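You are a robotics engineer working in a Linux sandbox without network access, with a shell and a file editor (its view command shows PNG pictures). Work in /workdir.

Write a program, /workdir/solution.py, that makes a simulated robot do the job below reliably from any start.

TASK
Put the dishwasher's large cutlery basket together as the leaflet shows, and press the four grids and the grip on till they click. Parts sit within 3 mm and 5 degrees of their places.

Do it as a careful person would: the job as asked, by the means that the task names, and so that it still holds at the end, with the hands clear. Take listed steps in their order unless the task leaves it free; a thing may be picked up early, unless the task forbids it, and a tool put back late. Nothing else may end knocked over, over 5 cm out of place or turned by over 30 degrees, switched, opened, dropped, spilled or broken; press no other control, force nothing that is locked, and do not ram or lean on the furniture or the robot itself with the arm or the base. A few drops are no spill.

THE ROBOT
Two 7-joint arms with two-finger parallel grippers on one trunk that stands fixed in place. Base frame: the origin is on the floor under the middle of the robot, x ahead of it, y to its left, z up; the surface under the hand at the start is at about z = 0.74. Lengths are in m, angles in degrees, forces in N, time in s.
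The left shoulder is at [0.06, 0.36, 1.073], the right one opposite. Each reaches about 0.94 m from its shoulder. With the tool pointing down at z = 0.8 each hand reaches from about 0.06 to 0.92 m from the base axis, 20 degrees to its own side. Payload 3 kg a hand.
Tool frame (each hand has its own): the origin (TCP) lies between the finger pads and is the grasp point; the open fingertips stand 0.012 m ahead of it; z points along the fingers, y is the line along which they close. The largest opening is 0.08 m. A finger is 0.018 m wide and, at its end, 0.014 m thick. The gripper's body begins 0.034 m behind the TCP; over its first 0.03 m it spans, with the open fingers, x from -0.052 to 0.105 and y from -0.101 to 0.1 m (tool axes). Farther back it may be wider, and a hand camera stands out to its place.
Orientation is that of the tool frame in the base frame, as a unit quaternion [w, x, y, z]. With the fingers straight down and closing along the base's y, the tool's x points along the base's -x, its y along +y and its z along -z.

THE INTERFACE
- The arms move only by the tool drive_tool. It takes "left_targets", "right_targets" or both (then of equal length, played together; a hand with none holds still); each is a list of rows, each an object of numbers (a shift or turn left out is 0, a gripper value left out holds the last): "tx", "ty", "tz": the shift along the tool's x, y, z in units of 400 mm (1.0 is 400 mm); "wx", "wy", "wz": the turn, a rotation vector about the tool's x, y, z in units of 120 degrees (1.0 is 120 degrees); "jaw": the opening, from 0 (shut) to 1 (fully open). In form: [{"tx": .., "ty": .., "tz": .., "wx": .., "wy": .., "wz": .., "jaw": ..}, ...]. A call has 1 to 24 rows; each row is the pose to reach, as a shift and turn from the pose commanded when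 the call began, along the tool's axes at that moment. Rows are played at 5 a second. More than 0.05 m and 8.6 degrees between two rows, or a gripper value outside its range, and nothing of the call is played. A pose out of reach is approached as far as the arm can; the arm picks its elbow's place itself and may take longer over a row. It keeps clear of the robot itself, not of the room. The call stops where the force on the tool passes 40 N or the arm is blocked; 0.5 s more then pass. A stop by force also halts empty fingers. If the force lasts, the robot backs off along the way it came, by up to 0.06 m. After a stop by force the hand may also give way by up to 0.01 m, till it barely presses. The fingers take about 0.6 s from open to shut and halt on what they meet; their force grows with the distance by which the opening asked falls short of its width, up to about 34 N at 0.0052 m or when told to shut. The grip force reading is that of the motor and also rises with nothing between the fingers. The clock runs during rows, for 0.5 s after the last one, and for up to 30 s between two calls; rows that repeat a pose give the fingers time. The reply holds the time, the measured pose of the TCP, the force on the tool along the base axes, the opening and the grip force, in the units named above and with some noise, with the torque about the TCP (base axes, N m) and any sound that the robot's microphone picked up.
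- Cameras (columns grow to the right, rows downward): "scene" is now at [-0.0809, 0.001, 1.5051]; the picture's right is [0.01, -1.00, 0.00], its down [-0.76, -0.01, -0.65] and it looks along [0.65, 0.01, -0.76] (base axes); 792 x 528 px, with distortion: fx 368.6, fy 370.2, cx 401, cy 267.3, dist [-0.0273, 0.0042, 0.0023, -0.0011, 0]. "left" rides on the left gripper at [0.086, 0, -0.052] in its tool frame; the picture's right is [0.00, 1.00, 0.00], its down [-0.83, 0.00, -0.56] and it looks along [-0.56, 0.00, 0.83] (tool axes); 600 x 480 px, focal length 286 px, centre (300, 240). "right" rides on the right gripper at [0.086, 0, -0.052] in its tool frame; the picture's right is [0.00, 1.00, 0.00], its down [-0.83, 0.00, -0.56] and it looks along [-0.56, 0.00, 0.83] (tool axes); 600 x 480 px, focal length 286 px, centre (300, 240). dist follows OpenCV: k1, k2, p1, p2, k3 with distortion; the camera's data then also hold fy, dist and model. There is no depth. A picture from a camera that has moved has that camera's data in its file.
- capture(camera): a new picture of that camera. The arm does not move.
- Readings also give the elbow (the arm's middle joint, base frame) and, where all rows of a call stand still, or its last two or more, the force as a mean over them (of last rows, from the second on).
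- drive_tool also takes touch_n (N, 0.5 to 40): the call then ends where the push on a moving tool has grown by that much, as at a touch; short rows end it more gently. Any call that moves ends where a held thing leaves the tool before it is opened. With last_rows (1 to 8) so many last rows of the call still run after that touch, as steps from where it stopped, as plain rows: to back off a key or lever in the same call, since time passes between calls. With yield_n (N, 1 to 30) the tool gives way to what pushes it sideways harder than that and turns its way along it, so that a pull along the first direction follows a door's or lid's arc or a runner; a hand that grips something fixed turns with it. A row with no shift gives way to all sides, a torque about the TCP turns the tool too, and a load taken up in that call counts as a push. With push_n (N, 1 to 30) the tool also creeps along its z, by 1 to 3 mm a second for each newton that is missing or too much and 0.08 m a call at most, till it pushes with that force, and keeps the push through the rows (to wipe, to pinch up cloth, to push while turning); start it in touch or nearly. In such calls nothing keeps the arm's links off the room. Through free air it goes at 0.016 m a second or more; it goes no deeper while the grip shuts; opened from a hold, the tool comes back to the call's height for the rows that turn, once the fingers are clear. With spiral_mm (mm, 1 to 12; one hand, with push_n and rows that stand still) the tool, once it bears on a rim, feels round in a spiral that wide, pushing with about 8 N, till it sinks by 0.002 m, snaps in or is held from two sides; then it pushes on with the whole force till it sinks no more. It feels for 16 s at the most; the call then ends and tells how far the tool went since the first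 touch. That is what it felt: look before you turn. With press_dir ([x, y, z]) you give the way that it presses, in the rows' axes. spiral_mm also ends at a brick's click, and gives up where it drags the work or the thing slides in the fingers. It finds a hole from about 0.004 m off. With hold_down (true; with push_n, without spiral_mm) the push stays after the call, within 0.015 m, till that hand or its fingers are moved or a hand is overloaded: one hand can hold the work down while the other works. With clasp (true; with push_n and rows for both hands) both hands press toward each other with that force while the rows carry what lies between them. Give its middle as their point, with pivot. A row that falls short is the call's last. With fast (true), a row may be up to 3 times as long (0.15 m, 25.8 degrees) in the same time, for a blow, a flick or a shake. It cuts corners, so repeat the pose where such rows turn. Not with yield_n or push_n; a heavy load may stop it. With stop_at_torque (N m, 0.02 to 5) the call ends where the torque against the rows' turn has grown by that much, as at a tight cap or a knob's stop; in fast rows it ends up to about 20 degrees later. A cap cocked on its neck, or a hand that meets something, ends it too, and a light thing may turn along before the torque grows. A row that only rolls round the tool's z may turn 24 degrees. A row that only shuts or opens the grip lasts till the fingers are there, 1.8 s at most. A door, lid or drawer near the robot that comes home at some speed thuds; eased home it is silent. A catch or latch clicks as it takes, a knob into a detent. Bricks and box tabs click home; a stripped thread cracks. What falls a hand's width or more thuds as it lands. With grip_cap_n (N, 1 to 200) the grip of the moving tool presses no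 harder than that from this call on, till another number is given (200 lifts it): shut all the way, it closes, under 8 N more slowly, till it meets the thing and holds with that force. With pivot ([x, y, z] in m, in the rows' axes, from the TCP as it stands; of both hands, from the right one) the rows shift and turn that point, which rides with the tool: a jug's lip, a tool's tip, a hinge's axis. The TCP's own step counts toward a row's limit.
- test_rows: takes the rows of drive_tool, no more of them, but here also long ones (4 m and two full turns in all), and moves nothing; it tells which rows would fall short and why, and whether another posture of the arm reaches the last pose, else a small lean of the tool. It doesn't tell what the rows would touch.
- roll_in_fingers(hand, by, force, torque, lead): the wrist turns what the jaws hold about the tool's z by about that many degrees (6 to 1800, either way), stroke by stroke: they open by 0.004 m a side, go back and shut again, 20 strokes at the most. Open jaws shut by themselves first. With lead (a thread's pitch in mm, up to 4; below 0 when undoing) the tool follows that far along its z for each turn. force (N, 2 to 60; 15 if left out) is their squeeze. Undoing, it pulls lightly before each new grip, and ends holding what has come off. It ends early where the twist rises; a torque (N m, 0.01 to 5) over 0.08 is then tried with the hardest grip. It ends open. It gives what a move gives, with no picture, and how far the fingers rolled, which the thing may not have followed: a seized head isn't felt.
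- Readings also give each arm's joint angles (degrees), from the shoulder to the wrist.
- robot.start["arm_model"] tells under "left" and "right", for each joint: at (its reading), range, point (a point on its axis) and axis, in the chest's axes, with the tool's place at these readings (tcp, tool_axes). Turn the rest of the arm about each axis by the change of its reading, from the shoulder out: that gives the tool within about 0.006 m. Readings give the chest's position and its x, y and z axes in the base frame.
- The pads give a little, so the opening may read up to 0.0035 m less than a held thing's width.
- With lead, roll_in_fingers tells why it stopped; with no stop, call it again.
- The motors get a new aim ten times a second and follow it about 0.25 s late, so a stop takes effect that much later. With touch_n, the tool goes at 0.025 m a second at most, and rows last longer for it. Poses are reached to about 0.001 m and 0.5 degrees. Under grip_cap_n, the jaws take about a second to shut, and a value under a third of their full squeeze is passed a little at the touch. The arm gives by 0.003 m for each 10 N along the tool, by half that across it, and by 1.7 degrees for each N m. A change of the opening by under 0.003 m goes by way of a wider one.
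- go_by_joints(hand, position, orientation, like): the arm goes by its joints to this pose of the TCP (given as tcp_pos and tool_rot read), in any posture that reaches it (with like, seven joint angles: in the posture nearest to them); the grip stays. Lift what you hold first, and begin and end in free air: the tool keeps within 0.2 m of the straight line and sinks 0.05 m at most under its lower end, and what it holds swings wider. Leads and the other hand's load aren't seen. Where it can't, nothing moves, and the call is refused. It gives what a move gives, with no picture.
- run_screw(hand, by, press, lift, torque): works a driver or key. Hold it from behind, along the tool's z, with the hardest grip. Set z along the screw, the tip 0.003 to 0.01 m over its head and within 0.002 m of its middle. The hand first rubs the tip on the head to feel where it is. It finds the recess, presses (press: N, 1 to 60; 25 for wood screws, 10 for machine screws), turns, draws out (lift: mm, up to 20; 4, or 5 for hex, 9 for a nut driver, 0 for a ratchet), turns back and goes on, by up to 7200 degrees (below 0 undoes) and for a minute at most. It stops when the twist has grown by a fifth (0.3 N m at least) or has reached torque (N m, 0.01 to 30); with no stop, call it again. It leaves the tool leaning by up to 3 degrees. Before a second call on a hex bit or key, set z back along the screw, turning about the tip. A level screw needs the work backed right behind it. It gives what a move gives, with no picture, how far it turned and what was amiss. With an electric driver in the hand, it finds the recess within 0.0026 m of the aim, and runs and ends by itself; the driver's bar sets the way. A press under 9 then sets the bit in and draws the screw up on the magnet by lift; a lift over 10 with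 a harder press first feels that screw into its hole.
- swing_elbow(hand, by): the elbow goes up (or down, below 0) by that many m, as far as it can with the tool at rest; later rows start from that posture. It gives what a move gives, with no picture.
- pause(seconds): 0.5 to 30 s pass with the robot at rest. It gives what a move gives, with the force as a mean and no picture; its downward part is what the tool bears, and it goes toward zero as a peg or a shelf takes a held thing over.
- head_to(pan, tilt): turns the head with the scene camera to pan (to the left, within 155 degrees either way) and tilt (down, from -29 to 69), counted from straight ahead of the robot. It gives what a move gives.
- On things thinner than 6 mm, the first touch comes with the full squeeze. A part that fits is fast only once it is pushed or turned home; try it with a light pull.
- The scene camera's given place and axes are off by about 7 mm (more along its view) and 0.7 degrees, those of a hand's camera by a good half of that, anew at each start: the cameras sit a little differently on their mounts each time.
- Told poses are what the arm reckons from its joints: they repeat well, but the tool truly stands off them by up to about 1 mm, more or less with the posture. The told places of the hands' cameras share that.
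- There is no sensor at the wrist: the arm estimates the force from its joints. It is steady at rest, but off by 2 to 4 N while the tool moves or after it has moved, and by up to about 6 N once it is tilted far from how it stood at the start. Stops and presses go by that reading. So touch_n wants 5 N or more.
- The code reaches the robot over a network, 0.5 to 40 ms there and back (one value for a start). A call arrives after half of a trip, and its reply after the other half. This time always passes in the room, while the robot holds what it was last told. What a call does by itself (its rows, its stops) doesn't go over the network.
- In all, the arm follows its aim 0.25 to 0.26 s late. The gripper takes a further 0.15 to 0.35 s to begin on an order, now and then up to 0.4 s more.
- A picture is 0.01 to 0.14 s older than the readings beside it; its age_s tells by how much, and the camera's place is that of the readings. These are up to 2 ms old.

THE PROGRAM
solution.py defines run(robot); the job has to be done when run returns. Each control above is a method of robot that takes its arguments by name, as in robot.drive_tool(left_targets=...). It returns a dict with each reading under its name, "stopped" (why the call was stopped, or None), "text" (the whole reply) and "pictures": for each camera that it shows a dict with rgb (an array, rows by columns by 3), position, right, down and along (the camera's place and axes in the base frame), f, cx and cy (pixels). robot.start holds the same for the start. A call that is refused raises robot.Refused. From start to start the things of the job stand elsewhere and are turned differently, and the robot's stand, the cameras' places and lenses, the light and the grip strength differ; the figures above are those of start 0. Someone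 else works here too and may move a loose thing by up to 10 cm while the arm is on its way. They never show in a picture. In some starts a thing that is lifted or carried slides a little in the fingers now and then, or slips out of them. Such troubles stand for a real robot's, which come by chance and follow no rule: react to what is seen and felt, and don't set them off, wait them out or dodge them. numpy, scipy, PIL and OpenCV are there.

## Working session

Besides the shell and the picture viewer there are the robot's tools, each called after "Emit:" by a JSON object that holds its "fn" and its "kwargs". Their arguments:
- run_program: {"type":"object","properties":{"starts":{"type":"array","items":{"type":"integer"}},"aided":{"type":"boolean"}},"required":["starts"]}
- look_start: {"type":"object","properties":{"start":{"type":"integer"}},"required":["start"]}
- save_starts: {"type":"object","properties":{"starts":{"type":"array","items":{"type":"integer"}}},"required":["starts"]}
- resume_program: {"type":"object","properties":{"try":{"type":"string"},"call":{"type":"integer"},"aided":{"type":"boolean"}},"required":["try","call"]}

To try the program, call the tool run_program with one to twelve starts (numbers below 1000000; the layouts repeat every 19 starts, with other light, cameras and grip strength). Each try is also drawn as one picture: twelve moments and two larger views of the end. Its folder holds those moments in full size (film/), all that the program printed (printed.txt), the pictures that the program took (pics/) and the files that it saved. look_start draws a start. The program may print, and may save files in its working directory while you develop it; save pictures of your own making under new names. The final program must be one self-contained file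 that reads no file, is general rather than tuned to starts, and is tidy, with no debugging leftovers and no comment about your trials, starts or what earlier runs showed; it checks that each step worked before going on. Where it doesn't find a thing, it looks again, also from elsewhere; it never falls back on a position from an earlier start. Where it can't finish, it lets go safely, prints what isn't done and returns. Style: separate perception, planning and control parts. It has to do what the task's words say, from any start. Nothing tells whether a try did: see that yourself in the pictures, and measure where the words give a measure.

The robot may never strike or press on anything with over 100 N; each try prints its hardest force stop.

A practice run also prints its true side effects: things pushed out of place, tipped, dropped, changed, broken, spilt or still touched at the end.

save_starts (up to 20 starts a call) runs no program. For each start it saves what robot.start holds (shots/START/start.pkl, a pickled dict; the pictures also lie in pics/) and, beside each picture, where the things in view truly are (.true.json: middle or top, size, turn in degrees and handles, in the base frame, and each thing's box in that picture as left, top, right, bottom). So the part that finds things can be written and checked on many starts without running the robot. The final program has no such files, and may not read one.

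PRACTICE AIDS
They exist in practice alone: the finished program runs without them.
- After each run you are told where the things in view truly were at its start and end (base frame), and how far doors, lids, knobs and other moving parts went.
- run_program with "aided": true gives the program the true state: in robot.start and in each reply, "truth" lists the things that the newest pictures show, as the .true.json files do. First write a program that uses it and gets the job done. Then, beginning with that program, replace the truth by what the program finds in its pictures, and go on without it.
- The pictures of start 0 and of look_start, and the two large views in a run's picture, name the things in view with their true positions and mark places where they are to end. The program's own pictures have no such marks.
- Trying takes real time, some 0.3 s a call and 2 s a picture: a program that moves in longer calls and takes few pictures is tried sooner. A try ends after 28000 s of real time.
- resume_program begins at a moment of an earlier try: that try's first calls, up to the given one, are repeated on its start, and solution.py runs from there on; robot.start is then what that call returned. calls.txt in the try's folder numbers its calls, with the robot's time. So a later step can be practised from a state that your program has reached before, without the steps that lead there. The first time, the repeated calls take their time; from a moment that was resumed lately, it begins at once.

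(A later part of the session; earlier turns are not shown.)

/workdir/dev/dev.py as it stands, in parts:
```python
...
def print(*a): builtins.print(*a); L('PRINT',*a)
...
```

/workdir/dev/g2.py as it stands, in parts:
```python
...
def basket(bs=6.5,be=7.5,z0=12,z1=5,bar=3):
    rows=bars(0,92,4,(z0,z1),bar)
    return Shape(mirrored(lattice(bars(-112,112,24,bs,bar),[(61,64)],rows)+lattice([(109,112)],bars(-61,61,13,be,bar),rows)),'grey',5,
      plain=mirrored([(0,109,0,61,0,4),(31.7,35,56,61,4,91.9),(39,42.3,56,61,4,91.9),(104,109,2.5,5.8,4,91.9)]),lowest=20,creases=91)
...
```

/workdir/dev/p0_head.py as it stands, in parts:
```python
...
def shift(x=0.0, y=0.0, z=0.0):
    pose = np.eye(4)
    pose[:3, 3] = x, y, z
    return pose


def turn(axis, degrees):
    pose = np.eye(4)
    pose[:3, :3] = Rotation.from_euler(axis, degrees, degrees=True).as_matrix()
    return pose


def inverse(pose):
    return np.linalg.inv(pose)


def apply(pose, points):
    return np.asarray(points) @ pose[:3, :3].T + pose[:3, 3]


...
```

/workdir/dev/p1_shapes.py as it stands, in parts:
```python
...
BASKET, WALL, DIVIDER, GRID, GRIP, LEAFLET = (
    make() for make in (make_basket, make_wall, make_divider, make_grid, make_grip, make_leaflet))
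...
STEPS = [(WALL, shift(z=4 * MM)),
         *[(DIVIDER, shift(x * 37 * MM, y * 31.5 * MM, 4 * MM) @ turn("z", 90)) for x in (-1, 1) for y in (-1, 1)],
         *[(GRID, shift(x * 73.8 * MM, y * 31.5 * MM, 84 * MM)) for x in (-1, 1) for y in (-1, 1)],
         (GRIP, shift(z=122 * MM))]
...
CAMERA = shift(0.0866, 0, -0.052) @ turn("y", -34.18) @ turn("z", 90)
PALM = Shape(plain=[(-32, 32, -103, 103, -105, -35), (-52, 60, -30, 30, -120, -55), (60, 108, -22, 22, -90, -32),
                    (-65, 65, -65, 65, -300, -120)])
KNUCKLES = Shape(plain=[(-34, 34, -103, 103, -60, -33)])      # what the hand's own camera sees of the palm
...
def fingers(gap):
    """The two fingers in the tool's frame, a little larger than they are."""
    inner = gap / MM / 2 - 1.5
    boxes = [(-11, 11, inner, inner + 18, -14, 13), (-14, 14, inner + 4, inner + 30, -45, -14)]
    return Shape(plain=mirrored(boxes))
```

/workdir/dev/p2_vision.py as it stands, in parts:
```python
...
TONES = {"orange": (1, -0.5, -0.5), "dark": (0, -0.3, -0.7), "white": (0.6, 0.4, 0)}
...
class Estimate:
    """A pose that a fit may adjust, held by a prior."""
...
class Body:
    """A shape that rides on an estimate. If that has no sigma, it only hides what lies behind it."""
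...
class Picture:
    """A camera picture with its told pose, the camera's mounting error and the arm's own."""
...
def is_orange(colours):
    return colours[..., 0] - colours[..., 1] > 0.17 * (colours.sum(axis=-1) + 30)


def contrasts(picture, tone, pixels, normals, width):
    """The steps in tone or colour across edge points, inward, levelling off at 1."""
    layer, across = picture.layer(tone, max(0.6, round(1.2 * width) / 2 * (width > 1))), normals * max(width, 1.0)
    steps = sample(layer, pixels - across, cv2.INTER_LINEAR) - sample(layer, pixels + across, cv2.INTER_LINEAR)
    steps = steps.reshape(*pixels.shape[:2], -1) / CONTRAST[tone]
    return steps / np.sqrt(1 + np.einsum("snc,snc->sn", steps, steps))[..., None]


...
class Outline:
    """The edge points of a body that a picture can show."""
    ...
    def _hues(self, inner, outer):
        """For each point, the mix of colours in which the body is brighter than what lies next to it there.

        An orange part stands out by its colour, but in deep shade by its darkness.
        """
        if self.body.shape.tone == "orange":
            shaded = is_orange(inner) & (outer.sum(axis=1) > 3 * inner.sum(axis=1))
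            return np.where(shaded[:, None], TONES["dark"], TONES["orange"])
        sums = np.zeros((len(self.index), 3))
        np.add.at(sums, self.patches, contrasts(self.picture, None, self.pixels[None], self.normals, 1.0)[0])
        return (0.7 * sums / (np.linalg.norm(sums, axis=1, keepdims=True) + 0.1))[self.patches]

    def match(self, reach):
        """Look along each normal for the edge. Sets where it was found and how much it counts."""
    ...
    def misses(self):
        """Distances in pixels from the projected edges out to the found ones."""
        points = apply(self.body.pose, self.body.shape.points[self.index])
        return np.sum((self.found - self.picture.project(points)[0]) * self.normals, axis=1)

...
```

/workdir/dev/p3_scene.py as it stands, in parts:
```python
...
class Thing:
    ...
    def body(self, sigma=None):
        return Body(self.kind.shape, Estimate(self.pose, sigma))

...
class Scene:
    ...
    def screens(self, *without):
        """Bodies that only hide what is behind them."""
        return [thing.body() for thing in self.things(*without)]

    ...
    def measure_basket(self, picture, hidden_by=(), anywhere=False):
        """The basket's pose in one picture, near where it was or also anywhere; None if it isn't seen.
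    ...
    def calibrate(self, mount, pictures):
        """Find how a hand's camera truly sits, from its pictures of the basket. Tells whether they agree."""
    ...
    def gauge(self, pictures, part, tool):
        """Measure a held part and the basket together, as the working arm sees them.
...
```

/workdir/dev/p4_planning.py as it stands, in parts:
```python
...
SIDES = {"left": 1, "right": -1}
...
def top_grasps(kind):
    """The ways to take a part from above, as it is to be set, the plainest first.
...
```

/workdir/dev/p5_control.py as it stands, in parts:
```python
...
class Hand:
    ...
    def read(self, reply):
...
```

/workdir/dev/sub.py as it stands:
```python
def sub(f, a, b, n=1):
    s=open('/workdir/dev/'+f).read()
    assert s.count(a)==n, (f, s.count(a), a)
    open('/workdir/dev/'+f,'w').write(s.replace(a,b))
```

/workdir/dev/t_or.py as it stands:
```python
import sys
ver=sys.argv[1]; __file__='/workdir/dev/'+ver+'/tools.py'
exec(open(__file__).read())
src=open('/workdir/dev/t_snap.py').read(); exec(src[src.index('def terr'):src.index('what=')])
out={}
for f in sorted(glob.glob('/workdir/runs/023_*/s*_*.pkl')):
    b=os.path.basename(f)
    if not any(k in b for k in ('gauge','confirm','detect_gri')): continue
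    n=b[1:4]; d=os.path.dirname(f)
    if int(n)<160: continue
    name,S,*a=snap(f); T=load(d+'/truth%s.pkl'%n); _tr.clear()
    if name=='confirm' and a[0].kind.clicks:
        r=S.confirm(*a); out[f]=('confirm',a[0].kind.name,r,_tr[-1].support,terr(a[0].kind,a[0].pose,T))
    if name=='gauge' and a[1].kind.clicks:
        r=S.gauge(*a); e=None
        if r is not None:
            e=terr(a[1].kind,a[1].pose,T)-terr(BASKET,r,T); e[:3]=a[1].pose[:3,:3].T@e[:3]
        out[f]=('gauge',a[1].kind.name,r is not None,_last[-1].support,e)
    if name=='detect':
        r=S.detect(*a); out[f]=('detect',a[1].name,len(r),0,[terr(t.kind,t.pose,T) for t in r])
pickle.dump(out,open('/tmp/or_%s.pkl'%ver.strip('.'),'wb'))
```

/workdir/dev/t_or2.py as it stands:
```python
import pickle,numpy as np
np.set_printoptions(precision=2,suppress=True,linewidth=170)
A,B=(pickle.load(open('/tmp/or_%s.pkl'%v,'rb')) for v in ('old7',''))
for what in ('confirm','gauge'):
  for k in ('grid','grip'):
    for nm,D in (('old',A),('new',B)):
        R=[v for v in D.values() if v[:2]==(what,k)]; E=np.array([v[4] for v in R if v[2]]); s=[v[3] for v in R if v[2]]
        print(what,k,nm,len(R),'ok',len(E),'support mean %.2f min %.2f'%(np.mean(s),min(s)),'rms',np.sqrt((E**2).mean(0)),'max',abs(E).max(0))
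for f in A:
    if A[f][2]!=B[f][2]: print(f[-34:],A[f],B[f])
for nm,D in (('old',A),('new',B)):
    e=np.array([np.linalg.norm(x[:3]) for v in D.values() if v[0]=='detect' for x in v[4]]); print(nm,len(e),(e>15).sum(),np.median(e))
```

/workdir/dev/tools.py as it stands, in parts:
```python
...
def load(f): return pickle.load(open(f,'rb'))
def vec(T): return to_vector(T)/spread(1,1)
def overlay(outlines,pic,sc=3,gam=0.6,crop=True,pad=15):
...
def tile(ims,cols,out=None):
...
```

View /workdir/pics/a.png

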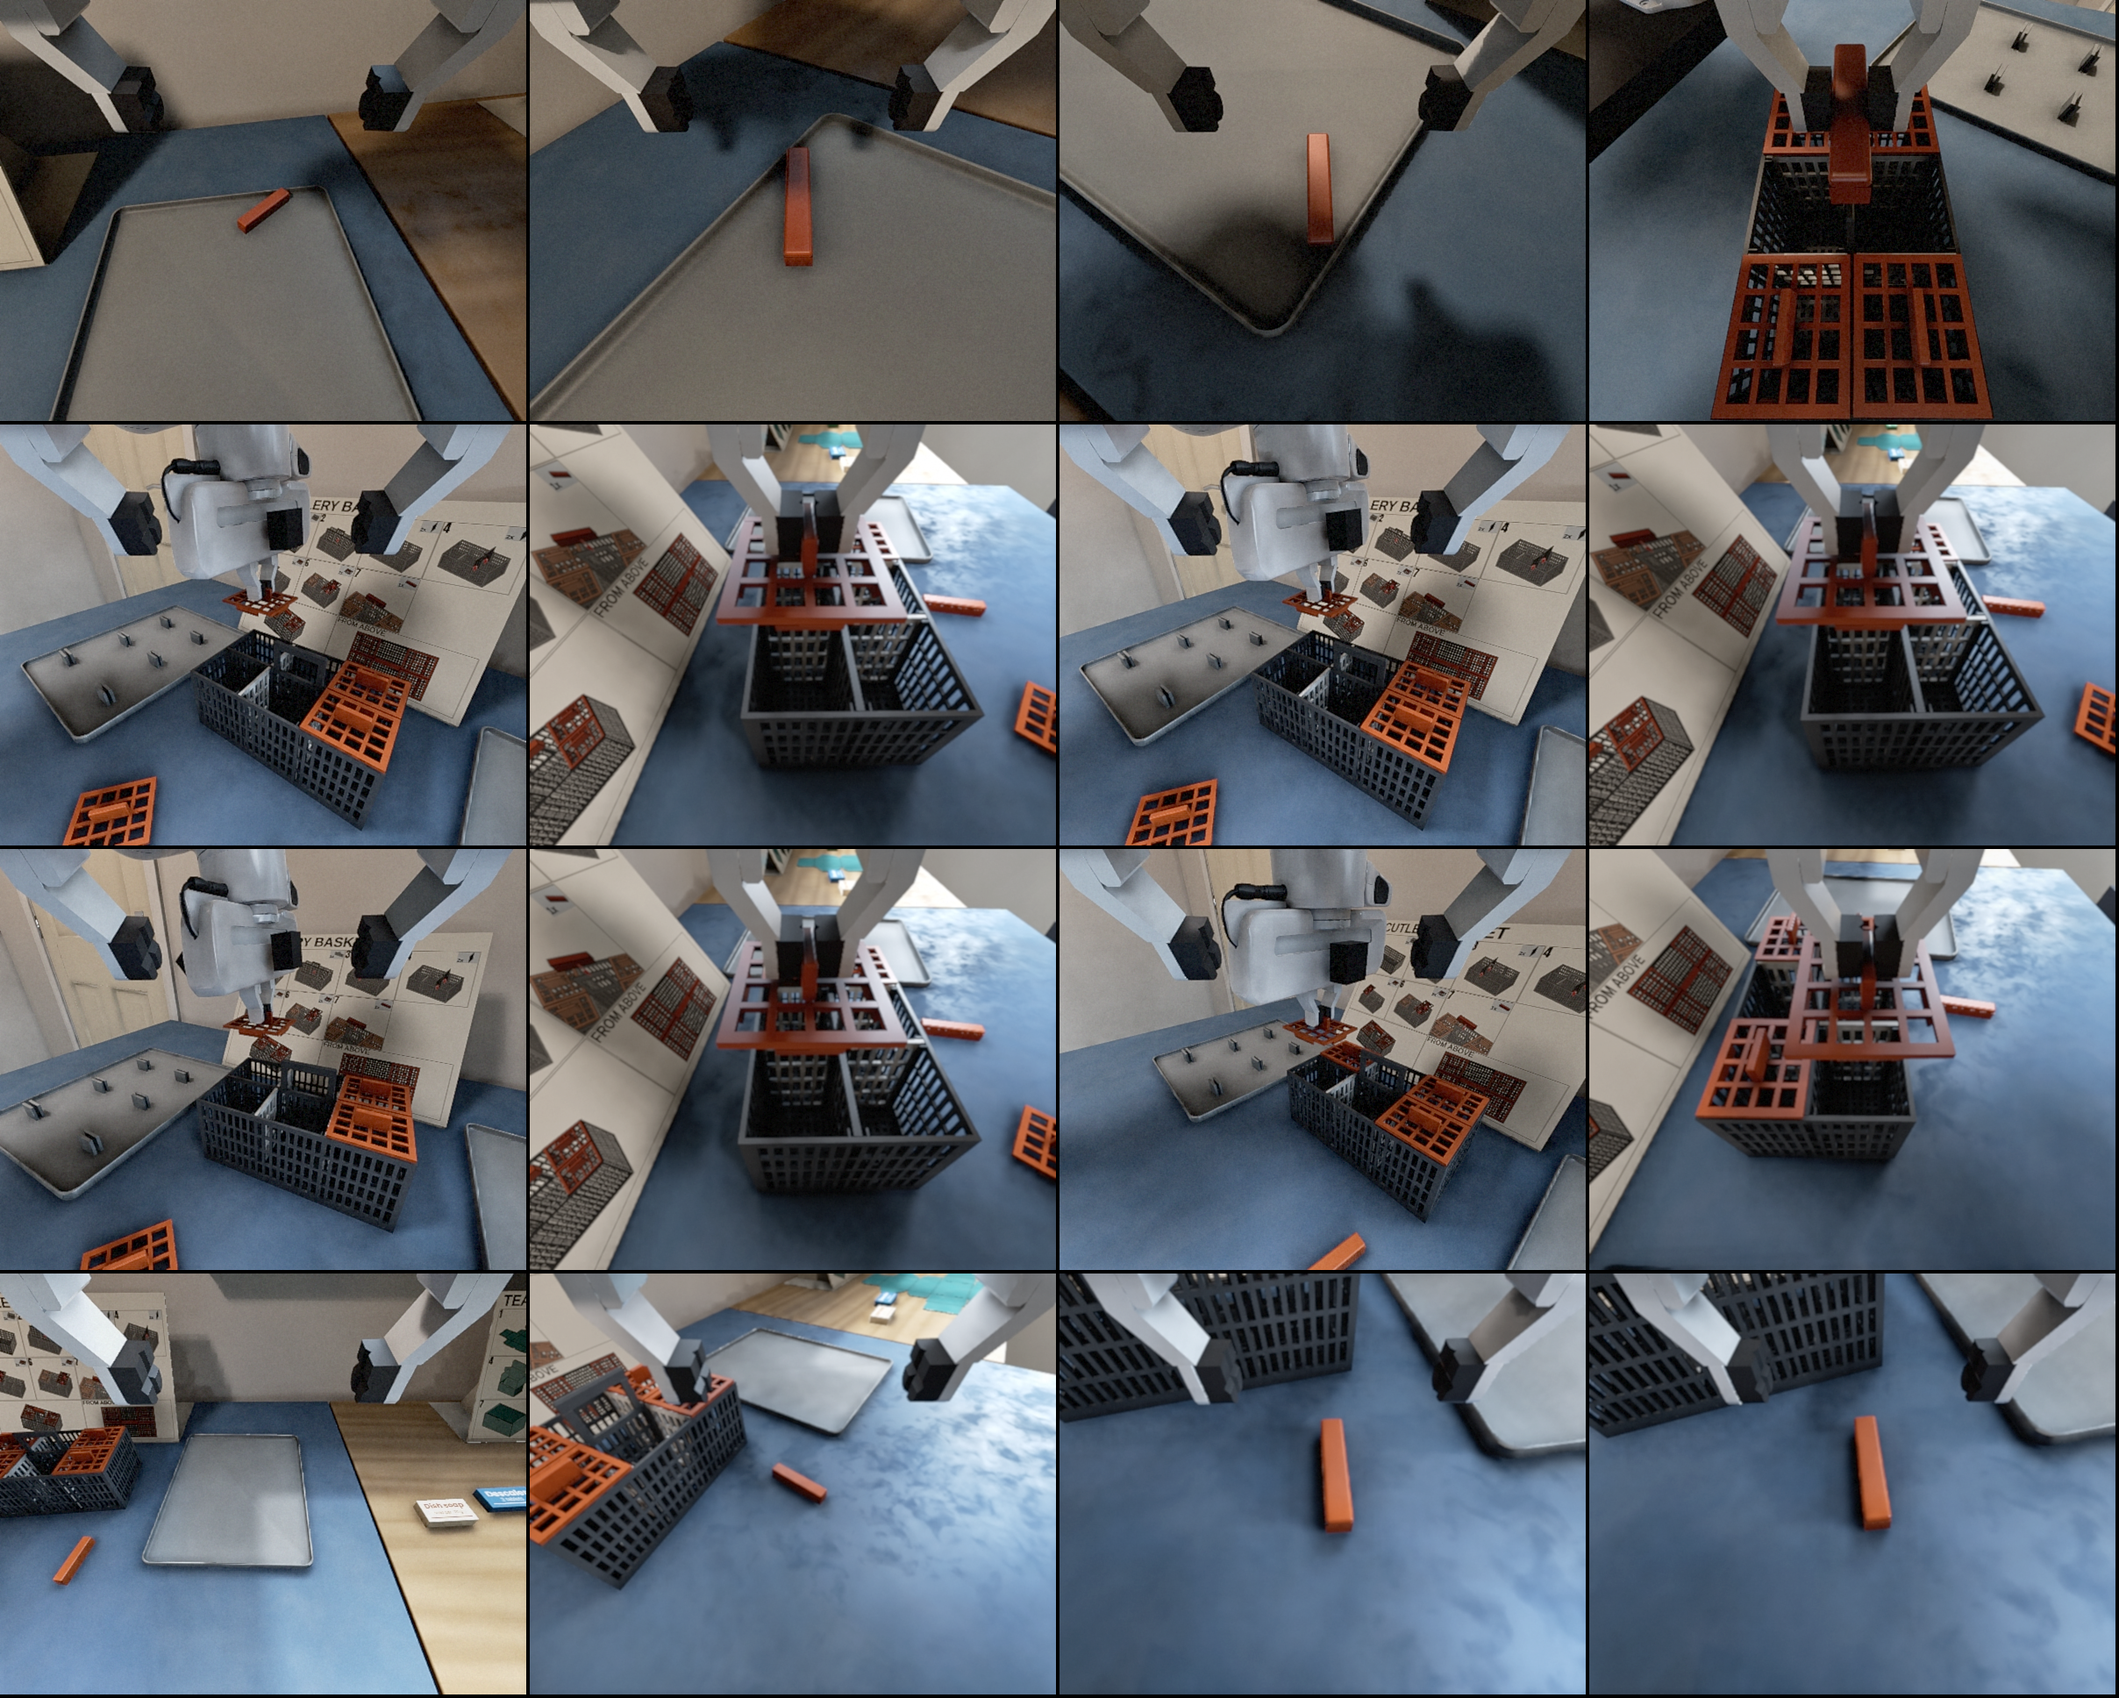

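```bash
cd /workdir/dev; cat > offl.py <<'E'
# offline replay of pictures from runs without the harness
exec(open('/workdir/dev/tools.py').read())
import json
_track=track; VERB=[True]
def track(pictures,kind,pose,*a,**k):
    b=_track(pictures,kind,pose,*a,**k)
    if VERB[0]: print('      track',kind.name,vec(inverse(pose)@b.pose),'%.2f/%.2f/%d'%(b.support,b.weakest,b.count))
    return b
_fit=fit; last=[]
def fit(p,b,*a):
    o=_fit(p,b,*a); last[:]=[x for x in b if x.estimate.sigma is not None]; return o
class Run:
    def __init__(s,name):
        s.d='/workdir/runs/%s/pics/'%name; s.mount={k:Estimate(np.eye(4)) for k in SIDES}; cache='/tmp/cal_%s.pkl'%name
        if not os.path.exists(cache):
            VERB[0]=False; S=Scene(); names=sorted(os.path.basename(f)[:-4] for f in glob.glob(s.d+'*.png'))[4:]
            S.measure_basket(s.pic(names[0])[0],anywhere=True)
            for side in ('right','left'):
                ns=[n for n in names[1:9] if side in n][:4]
                print(ns,S.calibrate(s.mount[side],[s.pic(n)[0] for n in ns]),vec(s.mount[side].pose))
            pickle.dump(({k:(m.pose,m.error) for k,m in s.mount.items()},S.basket.pose),open(cache,'wb')); VERB[0]=True
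        m,s.basket=load(cache)
        for k in m: s.mount[k].pose,s.mount[k].error=m[k]
    def pic(s,n):
        j=json.load(open(s.d+n+'.json')); j['rgb']=np.ascontiguousarray(cv2.imread(s.d+n+'.png')[...,::-1]); p=Picture(j,s.mount[n[4:]]); t=p.told@inverse(CAMERA)
        p.blinds=[Body(fingers(.08),Estimate(t)),Body(KNUCKLES,Estimate(t))]; return p,t
    def pair(s,own,obs,gap):
        (a,ta),(b,tb)=s.pic(own),s.pic(obs)
        for p,t,g,t2,g2 in ((a,ta,gap,tb,.08),(b,tb,.08,ta,gap)):
            p.blinds=[Body(x,Estimate(q)) for x,q in ((fingers(g),t),(KNUCKLES,t),(fingers(g2),t2),(PALM,t2))]
        return [a,b],ta
    def scene(s,n,flip=0):
        S=Scene(); S.basket=Thing(BASKET,s.basket@turn('z',180*flip)); S.fitted=STEPS[:n]; return S
def q(): return ['%.2f/%.2f/%d'%(x.support,x.weakest,x.count) for x in last]
E
cat > t118.py <<'E'
exec(open('/workdir/dev/offl.py').read())
R=Run('026_start118'); ims=[]
for r,l in ((285,286),(295,296),(305,306),(314,315),(324,325),(334,335),(351,352),(361,362)):
    pics,tool=R.pair('%d_left'%l,'%d_right'%r,.0041)
    S=R.scene(7,int(apply(inverse(R.basket),tool[:3,3])[0]<0))
    part=Thing(GRID,tool@inverse(top_grasps(GRID)[0].hold)); p0=part.pose
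    b=S.gauge(pics,part,tool); print(r,'->',b is not None,q(),vec(inverse(p0)@part.pose))
    if r in (285,324) and len(last)==2:
        for p,sc in zip(pics,(3,7)):
            o=Outline(p,last[1],S.screens()); o.match(1.5); o.left_over=o.misses(); print((o.room>0).sum()); ims.append(overlay([o],p,sc,pad=12))
tile(ims,2,'a')
E
export OMP_NUM_THREADS=1 OPENBLAS_NUM_THREADS=1; python3 t118.py
```

```text
['014_right', '018_right', '021_right', '025_right'] True [-2.5  -0.9  -1.79  0.26  0.07  0.42]
['029_left', '035_left', '039_left', '042_left'] True [ 5.28 -1.17 -0.96  0.    0.17  0.25]
      track basket [-0.04 -0.13 -0.99  0.17  0.07 -0.16] 0.68/0.68/334
      track basket [-0.07 -4.   -0.97  0.15  0.03 -0.23] 0.67/0.67/325
      track basket [-2.75 -6.81  0.39  0.07  0.15 -0.05] 0.35/0.35/152
      track basket [-4.35 -1.3  -0.12  0.45 -0.3   0.01] 0.40/0.40/175
      track basket [-0.55  0.79 -0.16  0.27  0.02 -0.02] 0.71/0.71/298
      track grid [-3.98 -0.31 -0.65  0.18  8.65  0.49] 0.38/0.29/129
285 -> False ['0.68/0.68/606', '0.39/0.31/129'] [-0. -0. -0. -0. -0. -0.]
222
115
      track basket [ 0.18  0.55 -0.55  0.21  0.08 -0.19] 0.70/0.70/345
      track basket [-0.1  -3.09 -0.29  0.23  0.17 -0.29] 0.69/0.69/338
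      track basket [-3.16 -5.72  1.14  0.27  0.1   0.82] 0.39/0.39/168
      track basket [-1.21  0.18 -0.48  0.07 -0.01  0.03] 0.66/0.66/263
      track grid [-5.17 -0.34 -1.87  0.16  7.84  0.23] 0.37/0.30/130
295 -> False ['0.70/0.68/632', '0.34/0.30/121'] [ 0.  0. -0. -0.  0. -0.]
      track basket [-0.37  0.36  0.47 -0.16  0.01 -0.17] 0.72/0.72/332
      track basket [-0.17  0.5   0.09  0.27  0.02 -0.03] 0.68/0.68/291
      track grid [-5.13 -0.04 -2.19  0.43  7.81  0.47] 0.38/0.33/115
305 -> True ['0.68/0.65/596', '0.41/0.37/125'] [-5.25 -0.07 -1.91  0.41  7.6   0.34]
      track basket [-0.87  1.19  0.48  0.17  0.65 -0.24] 0.66/0.66/326
      track basket [-5.53 -2.37  0.81 -0.3   0.25 -0.3 ] 0.62/0.62/305
      track basket [-0.14  0.12 -0.84  0.32  0.09  0.09] 0.68/0.68/272
      track grid [-4.66 -0.11 -2.54  0.35  7.51  0.37] 0.33/0.29/99
314 -> False ['0.66/0.64/562', '0.37/0.31/111'] [ 0.  0.  0. -0. -0. -0.]
      track basket [ 0.29  0.13 -1.05  0.15  0.04 -0.15] 0.69/0.69/331
      track basket [-0.24 -3.12 -0.75  0.31 -0.13 -0.07] 0.64/0.64/312
      track basket [-3.26 -6.38  0.39  0.25  0.1   0.75] 0.37/0.37/163
      track basket [-0.69  0.8  -0.16  0.27 -0.01 -0.04] 0.71/0.71/291
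      track grid [-3.89 -0.32 -0.98  0.03  9.01  0.47] 0.36/0.28/120
324 -> False ['0.70/0.69/629', '0.36/0.29/122'] [-0.  0.  0.  0.  0. -0.]
220
120
      track basket [ 0.14  0.32 -0.97  0.18  0.08 -0.18] 0.67/0.67/334
      track basket [-4.94 -3.14 -0.88  0.14  0.09 -0.23] 0.62/0.62/302
      track basket [-1.56 -8.95 -1.    0.2  -0.28  1.81] 0.35/0.35/151
      track basket [-0.78  0.56 -0.01  0.3   0.02 -0.05] 0.72/0.72/306
      track grid [-6.13 -0.15 -1.43  0.45  8.62  0.49] 0.35/0.30/122
334 -> False ['0.69/0.67/619', '0.36/0.32/125'] [0. 0. 0. 0. 0. 0.]
      track basket [-0.31  0.98  0.76 -0.16  0.01 -0.18] 0.66/0.66/328
      track basket [-5.41 -2.52  0.89 -0.2   0.09 -0.19] 0.60/0.60/294
      track basket [-1.33 11.59  0.59 -0.23  0.18  4.97] 0.33/0.33/126
      track basket [-0.4  -0.01  0.12  0.25 -0.02 -0.04] 0.69/0.69/276
      track grid [-5.06 -0.16 -2.28  0.43  7.85  0.53] 0.33/0.28/101
351 -> False ['0.68/0.68/606', '0.35/0.30/106'] [ 0. -0.  0.  0. -0.  0.]
      track basket [-0.37 -0.17  0.07 -0.2  -0.04 -0.  ] 0.73/0.73/343
      track basket [-0.17  0.8  -0.61  0.33  0.   -0.1 ] 0.61/0.61/247
      track grid [-4.82  0.1  -2.62  0.64  7.85  0.77] 0.38/0.36/115
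361 -> True ['0.71/0.67/614', '0.41/0.36/125'] [-5.77  0.01 -1.54  0.33  7.89  0.43]
```

View /workdir/pics/a.png

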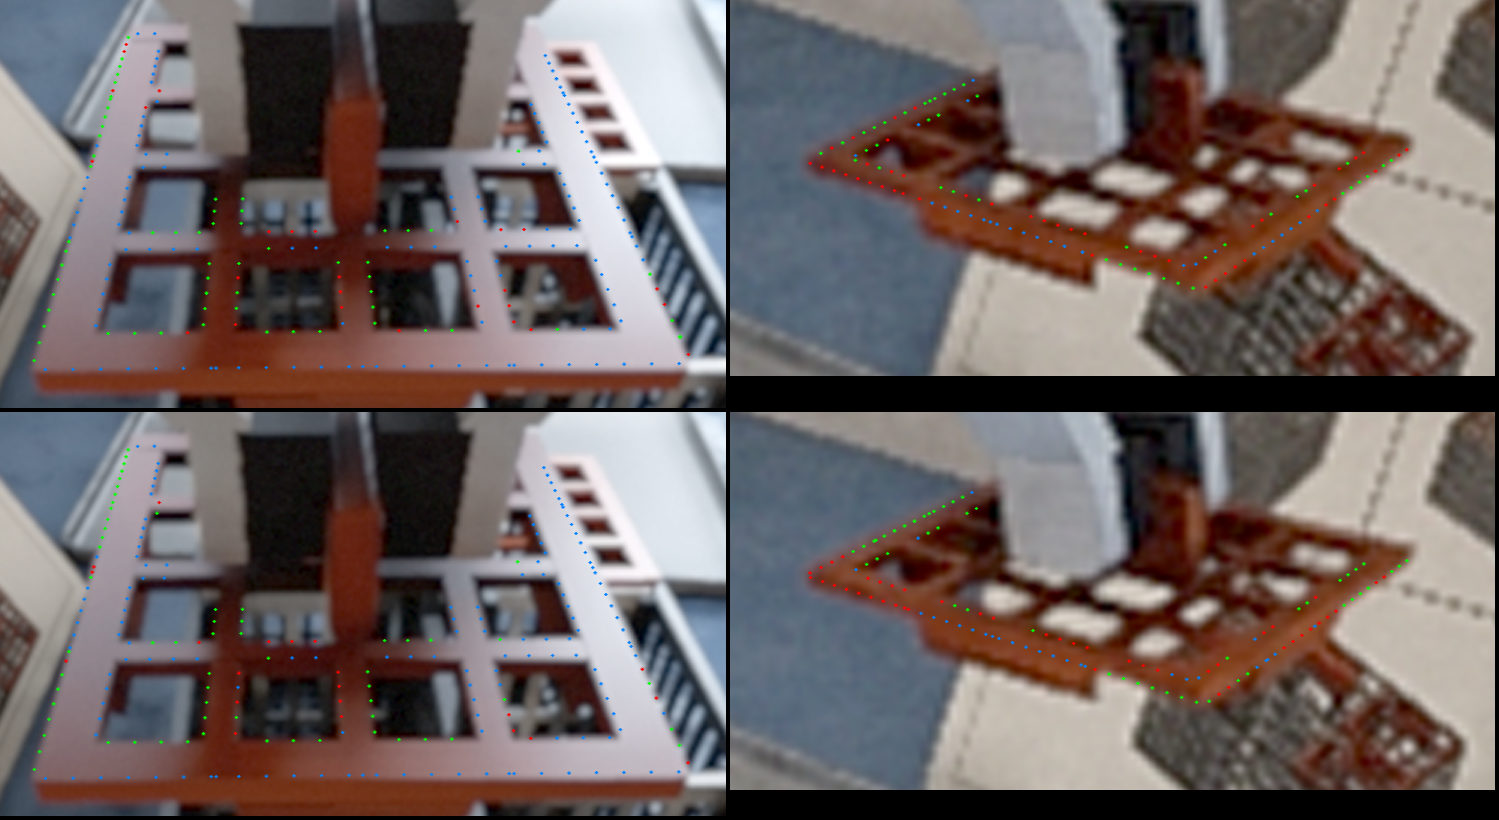

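```bash
cd /workdir/dev; mkdir -p old8; cp p[0-6]_*.py tools.py old8/; grep -B8 -A6 "isn't where" ../runs/025_start80/log.txt | cut -c1-150; python3 - <<'E'
from sub import sub
sub('p2_vision.py','''        An orange part stands out by its colour, but in deep shade by its darkness.
''','''        An orange part stands out by its colour, but in deep shade by its darkness and in glare by its brightness.
''')
sub('p2_vision.py','''            shaded = is_orange(inner) & (outer.sum(axis=1) > 3 * inner.sum(axis=1))
            return np.where(shaded[:, None], TONES["dark"], TONES["orange"])
''','''            light, around = inner.sum(axis=1), outer.sum(axis=1)
            shaded = is_orange(inner) & (around > 3 * light)
            glaring = ~is_orange(inner) & (inner[:, 0] > 1.03 * inner[:, 1]) & (light > max(1.2 * around, 300))
            return np.select([shaded[:, None], glaring[:, None]], [TONES["dark"], TONES["white"]], TONES["orange"])
'''.replace('max(1.2','np.maximum(1.2'))
E
export OMP_NUM_THREADS=1 OPENBLAS_NUM_THREADS=1; python3 t118.py | grep -E -- "->"; python3 - <<'E'
import cv2,numpy as np
a=cv2.imread('/workdir/runs/026_start118/pics/286_left.png')[::-1,::-1,::-1]
for y in (115,125,140,160,180,200,215): print(y,[tuple(int(v) for v in a[y,x]) for x in (225,232,240,400,410,420)])
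E
```

```text
  > confirm 0.3s True grid [ 673.4 -243.1  743.5] yaw 67.3 lean 1.9 err [-0.6  0.5 -1. ] 0.3
   206 r t=364 n=8 p=[ 673.4 -244.4  828.7] y=67 l=2 F=[-0.  1. -0.] g=79.7  [-35  47  49 -46  48]
   207 pic right
      track grid [ 0.   -0.   -0.02 -0.04  0.01 -0.04] 0.49/0.01/358
      track grid [ -4.57 -19.36  -1.25  -0.36   1.03  -0.62] 0.41/0.41/148
  > confirm 0.9s False grid [ 673.4 -243.1  743.5] yaw 67.3 lean 1.9 err [-43.6  24.5  -0. ] 0.3
  > detect 0.4s grid
        grid [ 714.  -266.   742.4] yaw 66.5 lean 0.0 err [-3.   2.  -1.1] -0.5
PRINT Trying again: a grid isn't where it was.
== step 6 grid call 207 real 515 cpu 136
   209 r t=368 n=8 p=[ 671.7 -281.4  923.2] y=20 l=5 F=[-1.  1. -1.] g=79.7  [-35  34  48 -30  59]
   210 pic right
      track grid [-0.25 -5.    0.19  0.46  0.17  0.27] 0.98/0.98/350
  > confirm 0.3s True grid [ 718.5 -268.3  742.6] yaw 66.7 lean 0.5 err [-0.4  0.7 -0.9] -0.3
   212 r t=370 n=8 p=[ 718.9 -268.1  828. ] y=67 l=0 F=[-0.  1.  2.] g=79.7  [-32  52  47 -46  53]
285 -> True ['0.68/0.68/610', '0.53/0.48/178'] [-3.8  -0.35 -0.82  0.33  8.17  0.26]
295 -> True ['0.69/0.68/628', '0.53/0.49/180'] [-3.72 -0.43 -0.86  0.15  8.18  0.11]
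305 -> True ['0.68/0.66/596', '0.42/0.40/127'] [-5.39 -0.12 -1.76  0.42  7.68  0.4 ]
314 -> False ['0.67/0.66/574', '0.37/0.34/106'] [ 0.  0.  0. -0. -0. -0.]
324 -> True ['0.71/0.70/634', '0.49/0.49/166'] [-3.64 -0.45 -0.85 -0.03  8.04  0.03]
334 -> True ['0.68/0.67/624', '0.42/0.40/148'] [-6.34 -0.29 -0.93  0.35  8.32  0.41]
351 -> True ['0.68/0.68/610', '0.46/0.42/136'] [-3.53 -0.34 -1.16  0.39  8.28  0.21]
361 -> True ['0.70/0.67/603', '0.41/0.32/116'] [-1.12 -0.53 -0.76 -0.24  7.89  0.01]
115 [(52, 70, 94), (54, 70, 90), (153, 161, 170), (246, 234, 242), (205, 217, 229), (213, 225, 235)]
125 [(53, 72, 94), (67, 74, 82), (142, 131, 142), (124, 103, 105), (209, 220, 230), (216, 227, 237)]
140 [(78, 85, 94), (98, 106, 115), (134, 119, 131), (181, 161, 164), (244, 236, 242), (215, 226, 238)]
160 [(135, 128, 119), (121, 108, 119), (119, 106, 116), (216, 220, 233), (68, 60, 54), (73, 81, 89)]
180 [(108, 94, 102), (104, 90, 99), (73, 63, 69), (205, 208, 221), (208, 212, 225), (65, 83, 104)]
200 [(96, 75, 81), (96, 77, 82), (45, 55, 70), (21, 6, 6), (189, 186, 198), (197, 194, 207)]
215 [(89, 61, 63), (88, 60, 62), (85, 57, 58), (166, 153, 165), (171, 157, 169), (174, 160, 173)]
```

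View /workdir/pics/a.png

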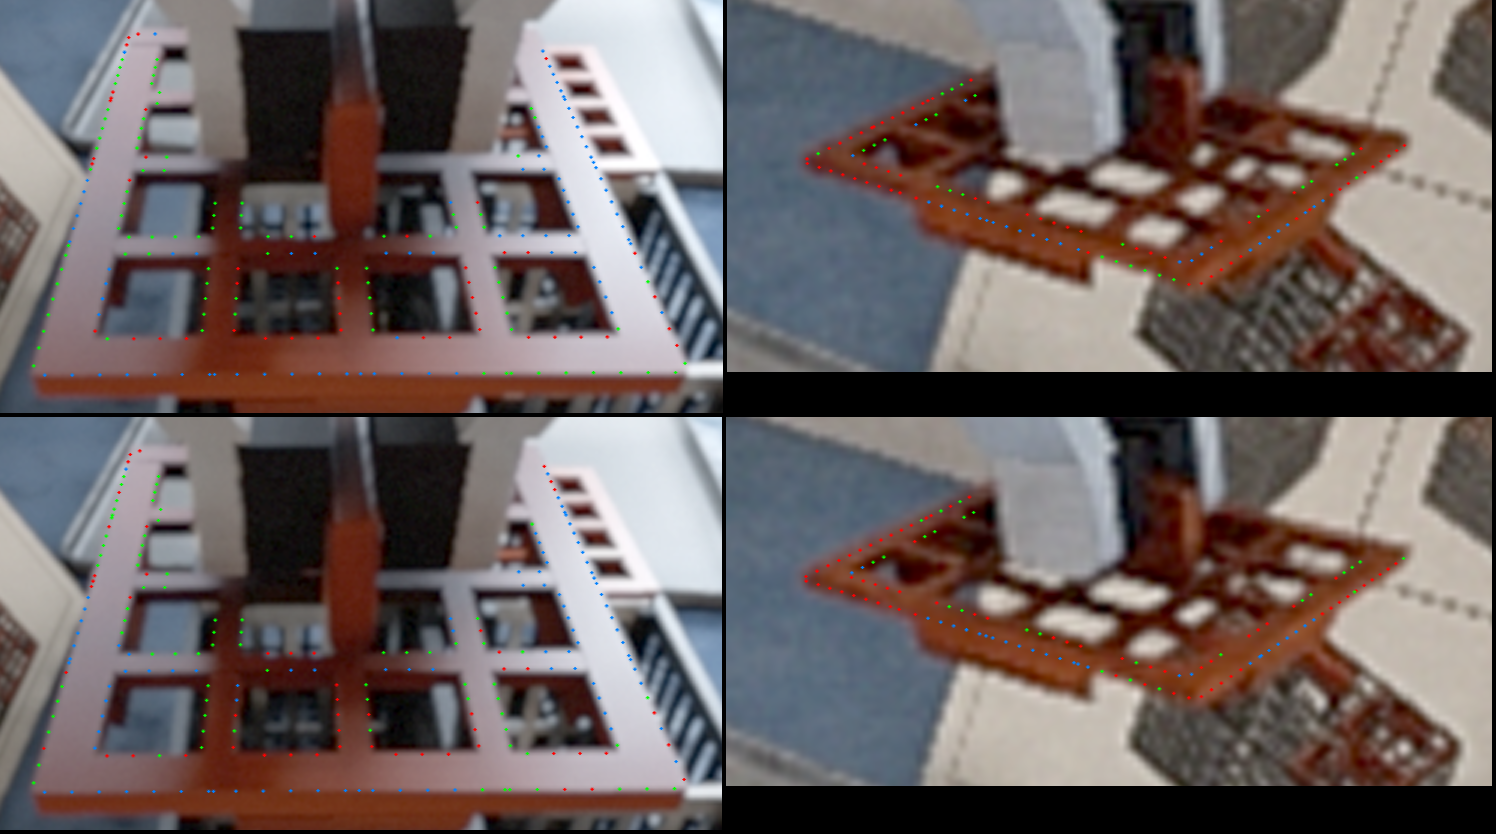

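```bash
cd /workdir/dev; cat > t118b.py <<'E'
exec(open('/workdir/dev/offl.py').read())
R=Run('026_start118'); VERB[0]=False
base=Outline._hues
def adaptive(self,inner,outer):
    sums = np.zeros((len(self.index), 3))
    np.add.at(sums, self.patches, contrasts(self.picture, None, self.pixels[None], self.normals, 1.0)[0])
    return (0.7 * sums / (np.linalg.norm(sums, axis=1, keepdims=True) + 0.1))[self.patches]
def shade(self,inner,outer):
    if self.body.shape.tone!='orange': return base(self,inner,outer)
    return np.where((is_orange(inner)&(outer.sum(1)>3*inner.sum(1)))[:,None],TONES['dark'],TONES['orange'])
def mixed(self,inner,outer):
    a=adaptive(self,inner,outer)
    if self.body.shape.tone!='orange': return a
    s=np.zeros(len(inner)); n=np.zeros(len(inner)); np.add.at(s,self.patches,(inner-outer)@TONES['orange']); np.add.at(n,self.patches,1)
    return np.where(((s/np.maximum(n,1))[self.patches]>20)[:,None],TONES['orange'],a)
for nm in sys.argv[1:]:
  Outline._hues={'glare':base,'shade':shade,'adaptive':adaptive,'mixed':mixed}[nm]
  for r,l in ((285,286),(295,296),(305,306),(314,315),(324,325),(334,335),(351,352),(361,362)):
    pics,tool=R.pair('%d_left'%l,'%d_right'%r,.0041)
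    S=R.scene(7,int(apply(inverse(R.basket),tool[:3,3])[0]<0))
    p0=tool@inverse(top_grasps(GRID)[0].hold); part=Thing(GRID,p0@shift(-.0038,0,-.001)@turn('y',8))
    b=S.gauge(pics,part,tool); print(nm,r,'->',b is not None,q(),vec(inverse(p0)@last[-1].pose),flush=True)
E
export OMP_NUM_THREADS=1 OPENBLAS_NUM_THREADS=1; (python3 t118b.py shade glare > /tmp/a.txt & python3 t118b.py adaptive mixed > /tmp/b.txt; wait); cat /tmp/a.txt /tmp/b.txt
```

```text
shade 285 -> False ['0.69/0.68/614', '0.39/0.31/133'] [-3.99 -0.3  -0.75  0.18  8.85  0.51]
shade 295 -> False ['0.69/0.66/621', '0.35/0.30/123'] [-5.92 -0.04 -1.49  0.31  8.12  0.36]
shade 305 -> False ['0.68/0.65/593', '0.39/0.36/120'] [-5.35 -0.09 -1.79  0.43  7.62  0.35]
shade 314 -> False ['0.65/0.64/560', '0.37/0.31/112'] [-5.04 -0.17 -2.11  0.11  7.6   0.29]
shade 324 -> False ['0.70/0.69/629', '0.36/0.29/123'] [-3.99 -0.25 -1.07  0.15  9.23  0.59]
shade 334 -> False ['0.69/0.68/618', '0.37/0.33/130'] [-6.14  0.09 -1.37  0.29  8.2   0.09]
shade 351 -> False ['0.69/0.69/617', '0.36/0.28/108'] [-3.85 -0.12 -1.73  0.14  9.83  0.83]
shade 361 -> True ['0.71/0.68/634', '0.41/0.33/121'] [-3.94 -0.1  -1.59  0.27  9.79  0.78]
glare 285 -> True ['0.68/0.67/611', '0.51/0.48/173'] [-3.81 -0.38 -0.84  0.3   8.21  0.19]
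glare 295 -> True ['0.69/0.68/628', '0.52/0.48/175'] [-3.69 -0.43 -0.9   0.21  8.16  0.13]
glare 305 -> True ['0.69/0.67/613', '0.51/0.47/148'] [-3.55 -0.43 -1.    0.06  8.13  0.  ]
glare 314 -> True ['0.67/0.66/576', '0.48/0.48/140'] [-3.54 -0.46 -0.9   0.04  7.97  0.07]
glare 324 -> True ['0.70/0.69/630', '0.49/0.48/165'] [-3.64 -0.45 -0.87 -0.01  8.06  0.04]
glare 334 -> True ['0.69/0.68/626', '0.49/0.48/166'] [-3.6  -0.45 -0.94  0.17  8.07  0.06]
glare 351 -> True ['0.68/0.68/614', '0.45/0.41/133'] [-3.54 -0.36 -1.11  0.33  8.24  0.15]
glare 361 -> True ['0.70/0.67/611', '0.52/0.51/152'] [-3.66 -0.46 -0.81 -0.02  7.95  0.06]
adaptive 285 -> True ['0.68/0.68/608', '0.68/0.55/231'] [-3.57 -0.48 -0.87 -0.01  7.99 -0.1 ]
adaptive 295 -> True ['0.68/0.66/617', '0.64/0.58/217'] [-3.55 -0.48 -0.83 -0.18  7.9  -0.01]
adaptive 305 -> True ['0.68/0.67/607', '0.65/0.49/191'] [-3.72 -0.45 -1.02  0.15  8.27  0.06]
adaptive 314 -> True ['0.67/0.66/573', '0.67/0.59/198'] [-3.6  -0.48 -0.94  0.    8.06  0.02]
adaptive 324 -> True ['0.70/0.69/630', '0.67/0.56/227'] [-3.53 -0.52 -0.9  -0.17  7.96 -0.08]
adaptive 334 -> True ['0.69/0.68/627', '0.68/0.55/228'] [-3.64 -0.45 -0.98  0.11  8.09  0.11]
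adaptive 351 -> True ['0.68/0.67/607', '0.68/0.54/198'] [-3.61 -0.46 -0.93  0.1   8.02  0.11]
adaptive 361 -> True ['0.71/0.69/611', '0.71/0.59/206'] [-3.51 -0.52 -0.87 -0.2   7.91 -0.09]
mixed 285 -> True ['0.69/0.69/613', '0.67/0.55/226'] [-3.67 -0.49 -0.83  0.04  8.08 -0.08]
mixed 295 -> True ['0.69/0.66/620', '0.68/0.61/234'] [-3.7  -0.49 -0.79 -0.05  8.06  0.02]
mixed 305 -> True ['0.69/0.67/607', '0.66/0.49/194'] [-3.7  -0.41 -0.99  0.27  8.24  0.18]
mixed 314 -> True ['0.66/0.65/567', '0.70/0.65/206'] [-3.62 -0.47 -0.91  0.04  8.05  0.08]
mixed 324 -> True ['0.70/0.68/625', '0.63/0.46/213'] [-3.64 -0.51 -0.88 -0.13  8.1  -0.07]
mixed 334 -> True ['0.69/0.67/618', '0.69/0.55/233'] [-3.73 -0.43 -0.95  0.17  8.22  0.15]
mixed 351 -> True ['0.68/0.68/603', '0.74/0.58/215'] [-3.53 -0.46 -0.94  0.08  7.93  0.13]
mixed 361 -> True ['0.71/0.67/609', '0.72/0.63/211'] [-3.55 -0.49 -0.83 -0.1   7.88 -0.02]
```

```bash
cd /workdir/dev; python3 - <<'E'
s=open('t_or.py').read()
v=open('t118b.py').read(); v=v[v.index('base=Outline'):v.index('for nm in')]
s=s.replace("ver=sys.argv[1]; __file__='/workdir/dev/'+ver+'/tools.py'","ver=sys.argv[1]; __file__='/workdir/dev/tools.py'").replace("out={}",v+"Outline._hues={'glare':base,'shade':shade,'adaptive':adaptive,'mixed':mixed}[ver]\nout={}")
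open('t_or3.py','w').write(s)
s=open('t_or2.py').read()
s='''import pickle,numpy as np,sys
np.set_printoptions(precision=2,suppress=True,linewidth=170)
V={v:pickle.load(open('/tmp/or_%s.pkl'%v,'rb')) for v in ['']+sys.argv[1:]}
for what in ('confirm','gauge'):
  for k in ('grid','grip'):
    for nm,D in V.items():
        R=[v for v in D.values() if v[:2]==(what,k)]; E=np.array([v[4] for v in R if v[2]]); s=[v[3] for v in R if v[2]]
        print(what,k,'%-8s'%nm,len(R),'ok',len(E),'support mean %.2f min %.2f'%(np.mean(s),min(s)),'rms',np.sqrt((E**2).mean(0)),'max',abs(E).max(0),'rejected',np.round([v[3] for v in R if not v[2]],2))
for nm,D in V.items():
    e=np.array([np.linalg.norm(x[:3]) for v in D.values() if v[0]=='detect' for x in v[4]]); print(nm,len(e),(e>15).sum(),np.median(e),np.sort(e)[-4:])
'''
open('t_or2.py','w').write(s)
E
export OMP_NUM_THREADS=1 OPENBLAS_NUM_THREADS=1; (python3 t_or3.py adaptive & python3 t_or3.py mixed ; wait); python3 t_or2.py adaptive mixed
```

```text
confirm grid          115 ok 112 support mean 0.92 min 0.72 rms [0.76 0.73 1.64 0.35] max [1.65 2.56 3.58 0.96] rejected [0.24 0.23 0.04]
confirm grid adaptive 115 ok 112 support mean 0.95 min 0.75 rms [0.78 0.68 1.41 0.35] max [1.62 1.75 3.45 0.96] rejected [0.31 0.27 0.21]
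confirm grid mixed    115 ok 112 support mean 0.92 min 0.72 rms [0.75 0.74 1.58 0.35] max [1.66 2.55 3.43 0.98] rejected [0.29 0.27 0.21]
confirm grip          30 ok 30 support mean 0.91 min 0.70 rms [1.22 1.19 2.26 1.09] max [3.06 3.   4.51 2.43] rejected []
confirm grip adaptive 30 ok 30 support mean 0.90 min 0.73 rms [1.07 1.16 2.3  0.76] max [2.37 2.79 4.13 1.87] rejected []
confirm grip mixed    30 ok 30 support mean 0.91 min 0.71 rms [1.3  1.22 2.37 1.03] max [3.22 2.86 4.78 2.18] rejected []
gauge grid          49 ok 49 support mean 0.67 min 0.46 rms [0.57 0.54 1.36 0.31] max [1.58 1.65 1.97 0.73] rejected []
gauge grid adaptive 49 ok 49 support mean 0.82 min 0.60 rms [0.62 0.5  1.27 0.3 ] max [2.02 0.98 2.19 0.77] rejected []
gauge grid mixed    49 ok 49 support mean 0.79 min 0.62 rms [0.58 0.48 1.3  0.33] max [1.36 1.03 2.03 0.79] rejected []
gauge grip          13 ok 13 support mean 0.81 min 0.63 rms [0.7  0.46 0.71 0.36] max [1.28 1.06 1.2  0.66] rejected []
gauge grip adaptive 13 ok 13 support mean 0.75 min 0.66 rms [0.79 0.53 0.93 0.53] max [1.3  0.9  2.27 1.27] rejected []
gauge grip mixed    13 ok 13 support mean 0.81 min 0.68 rms [0.7  0.45 0.7  0.41] max [1.3  0.98 1.11 0.71] rejected []
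 65 1 3.164686944679218 [ 6.83  7.66 10.11 18.62]
adaptive 64 0 2.4643795322244277 [ 6.47  6.85  6.92 10.42]
mixed 65 0 3.0797580301447973 [ 7.02  7.13  8.97 10.12]
```

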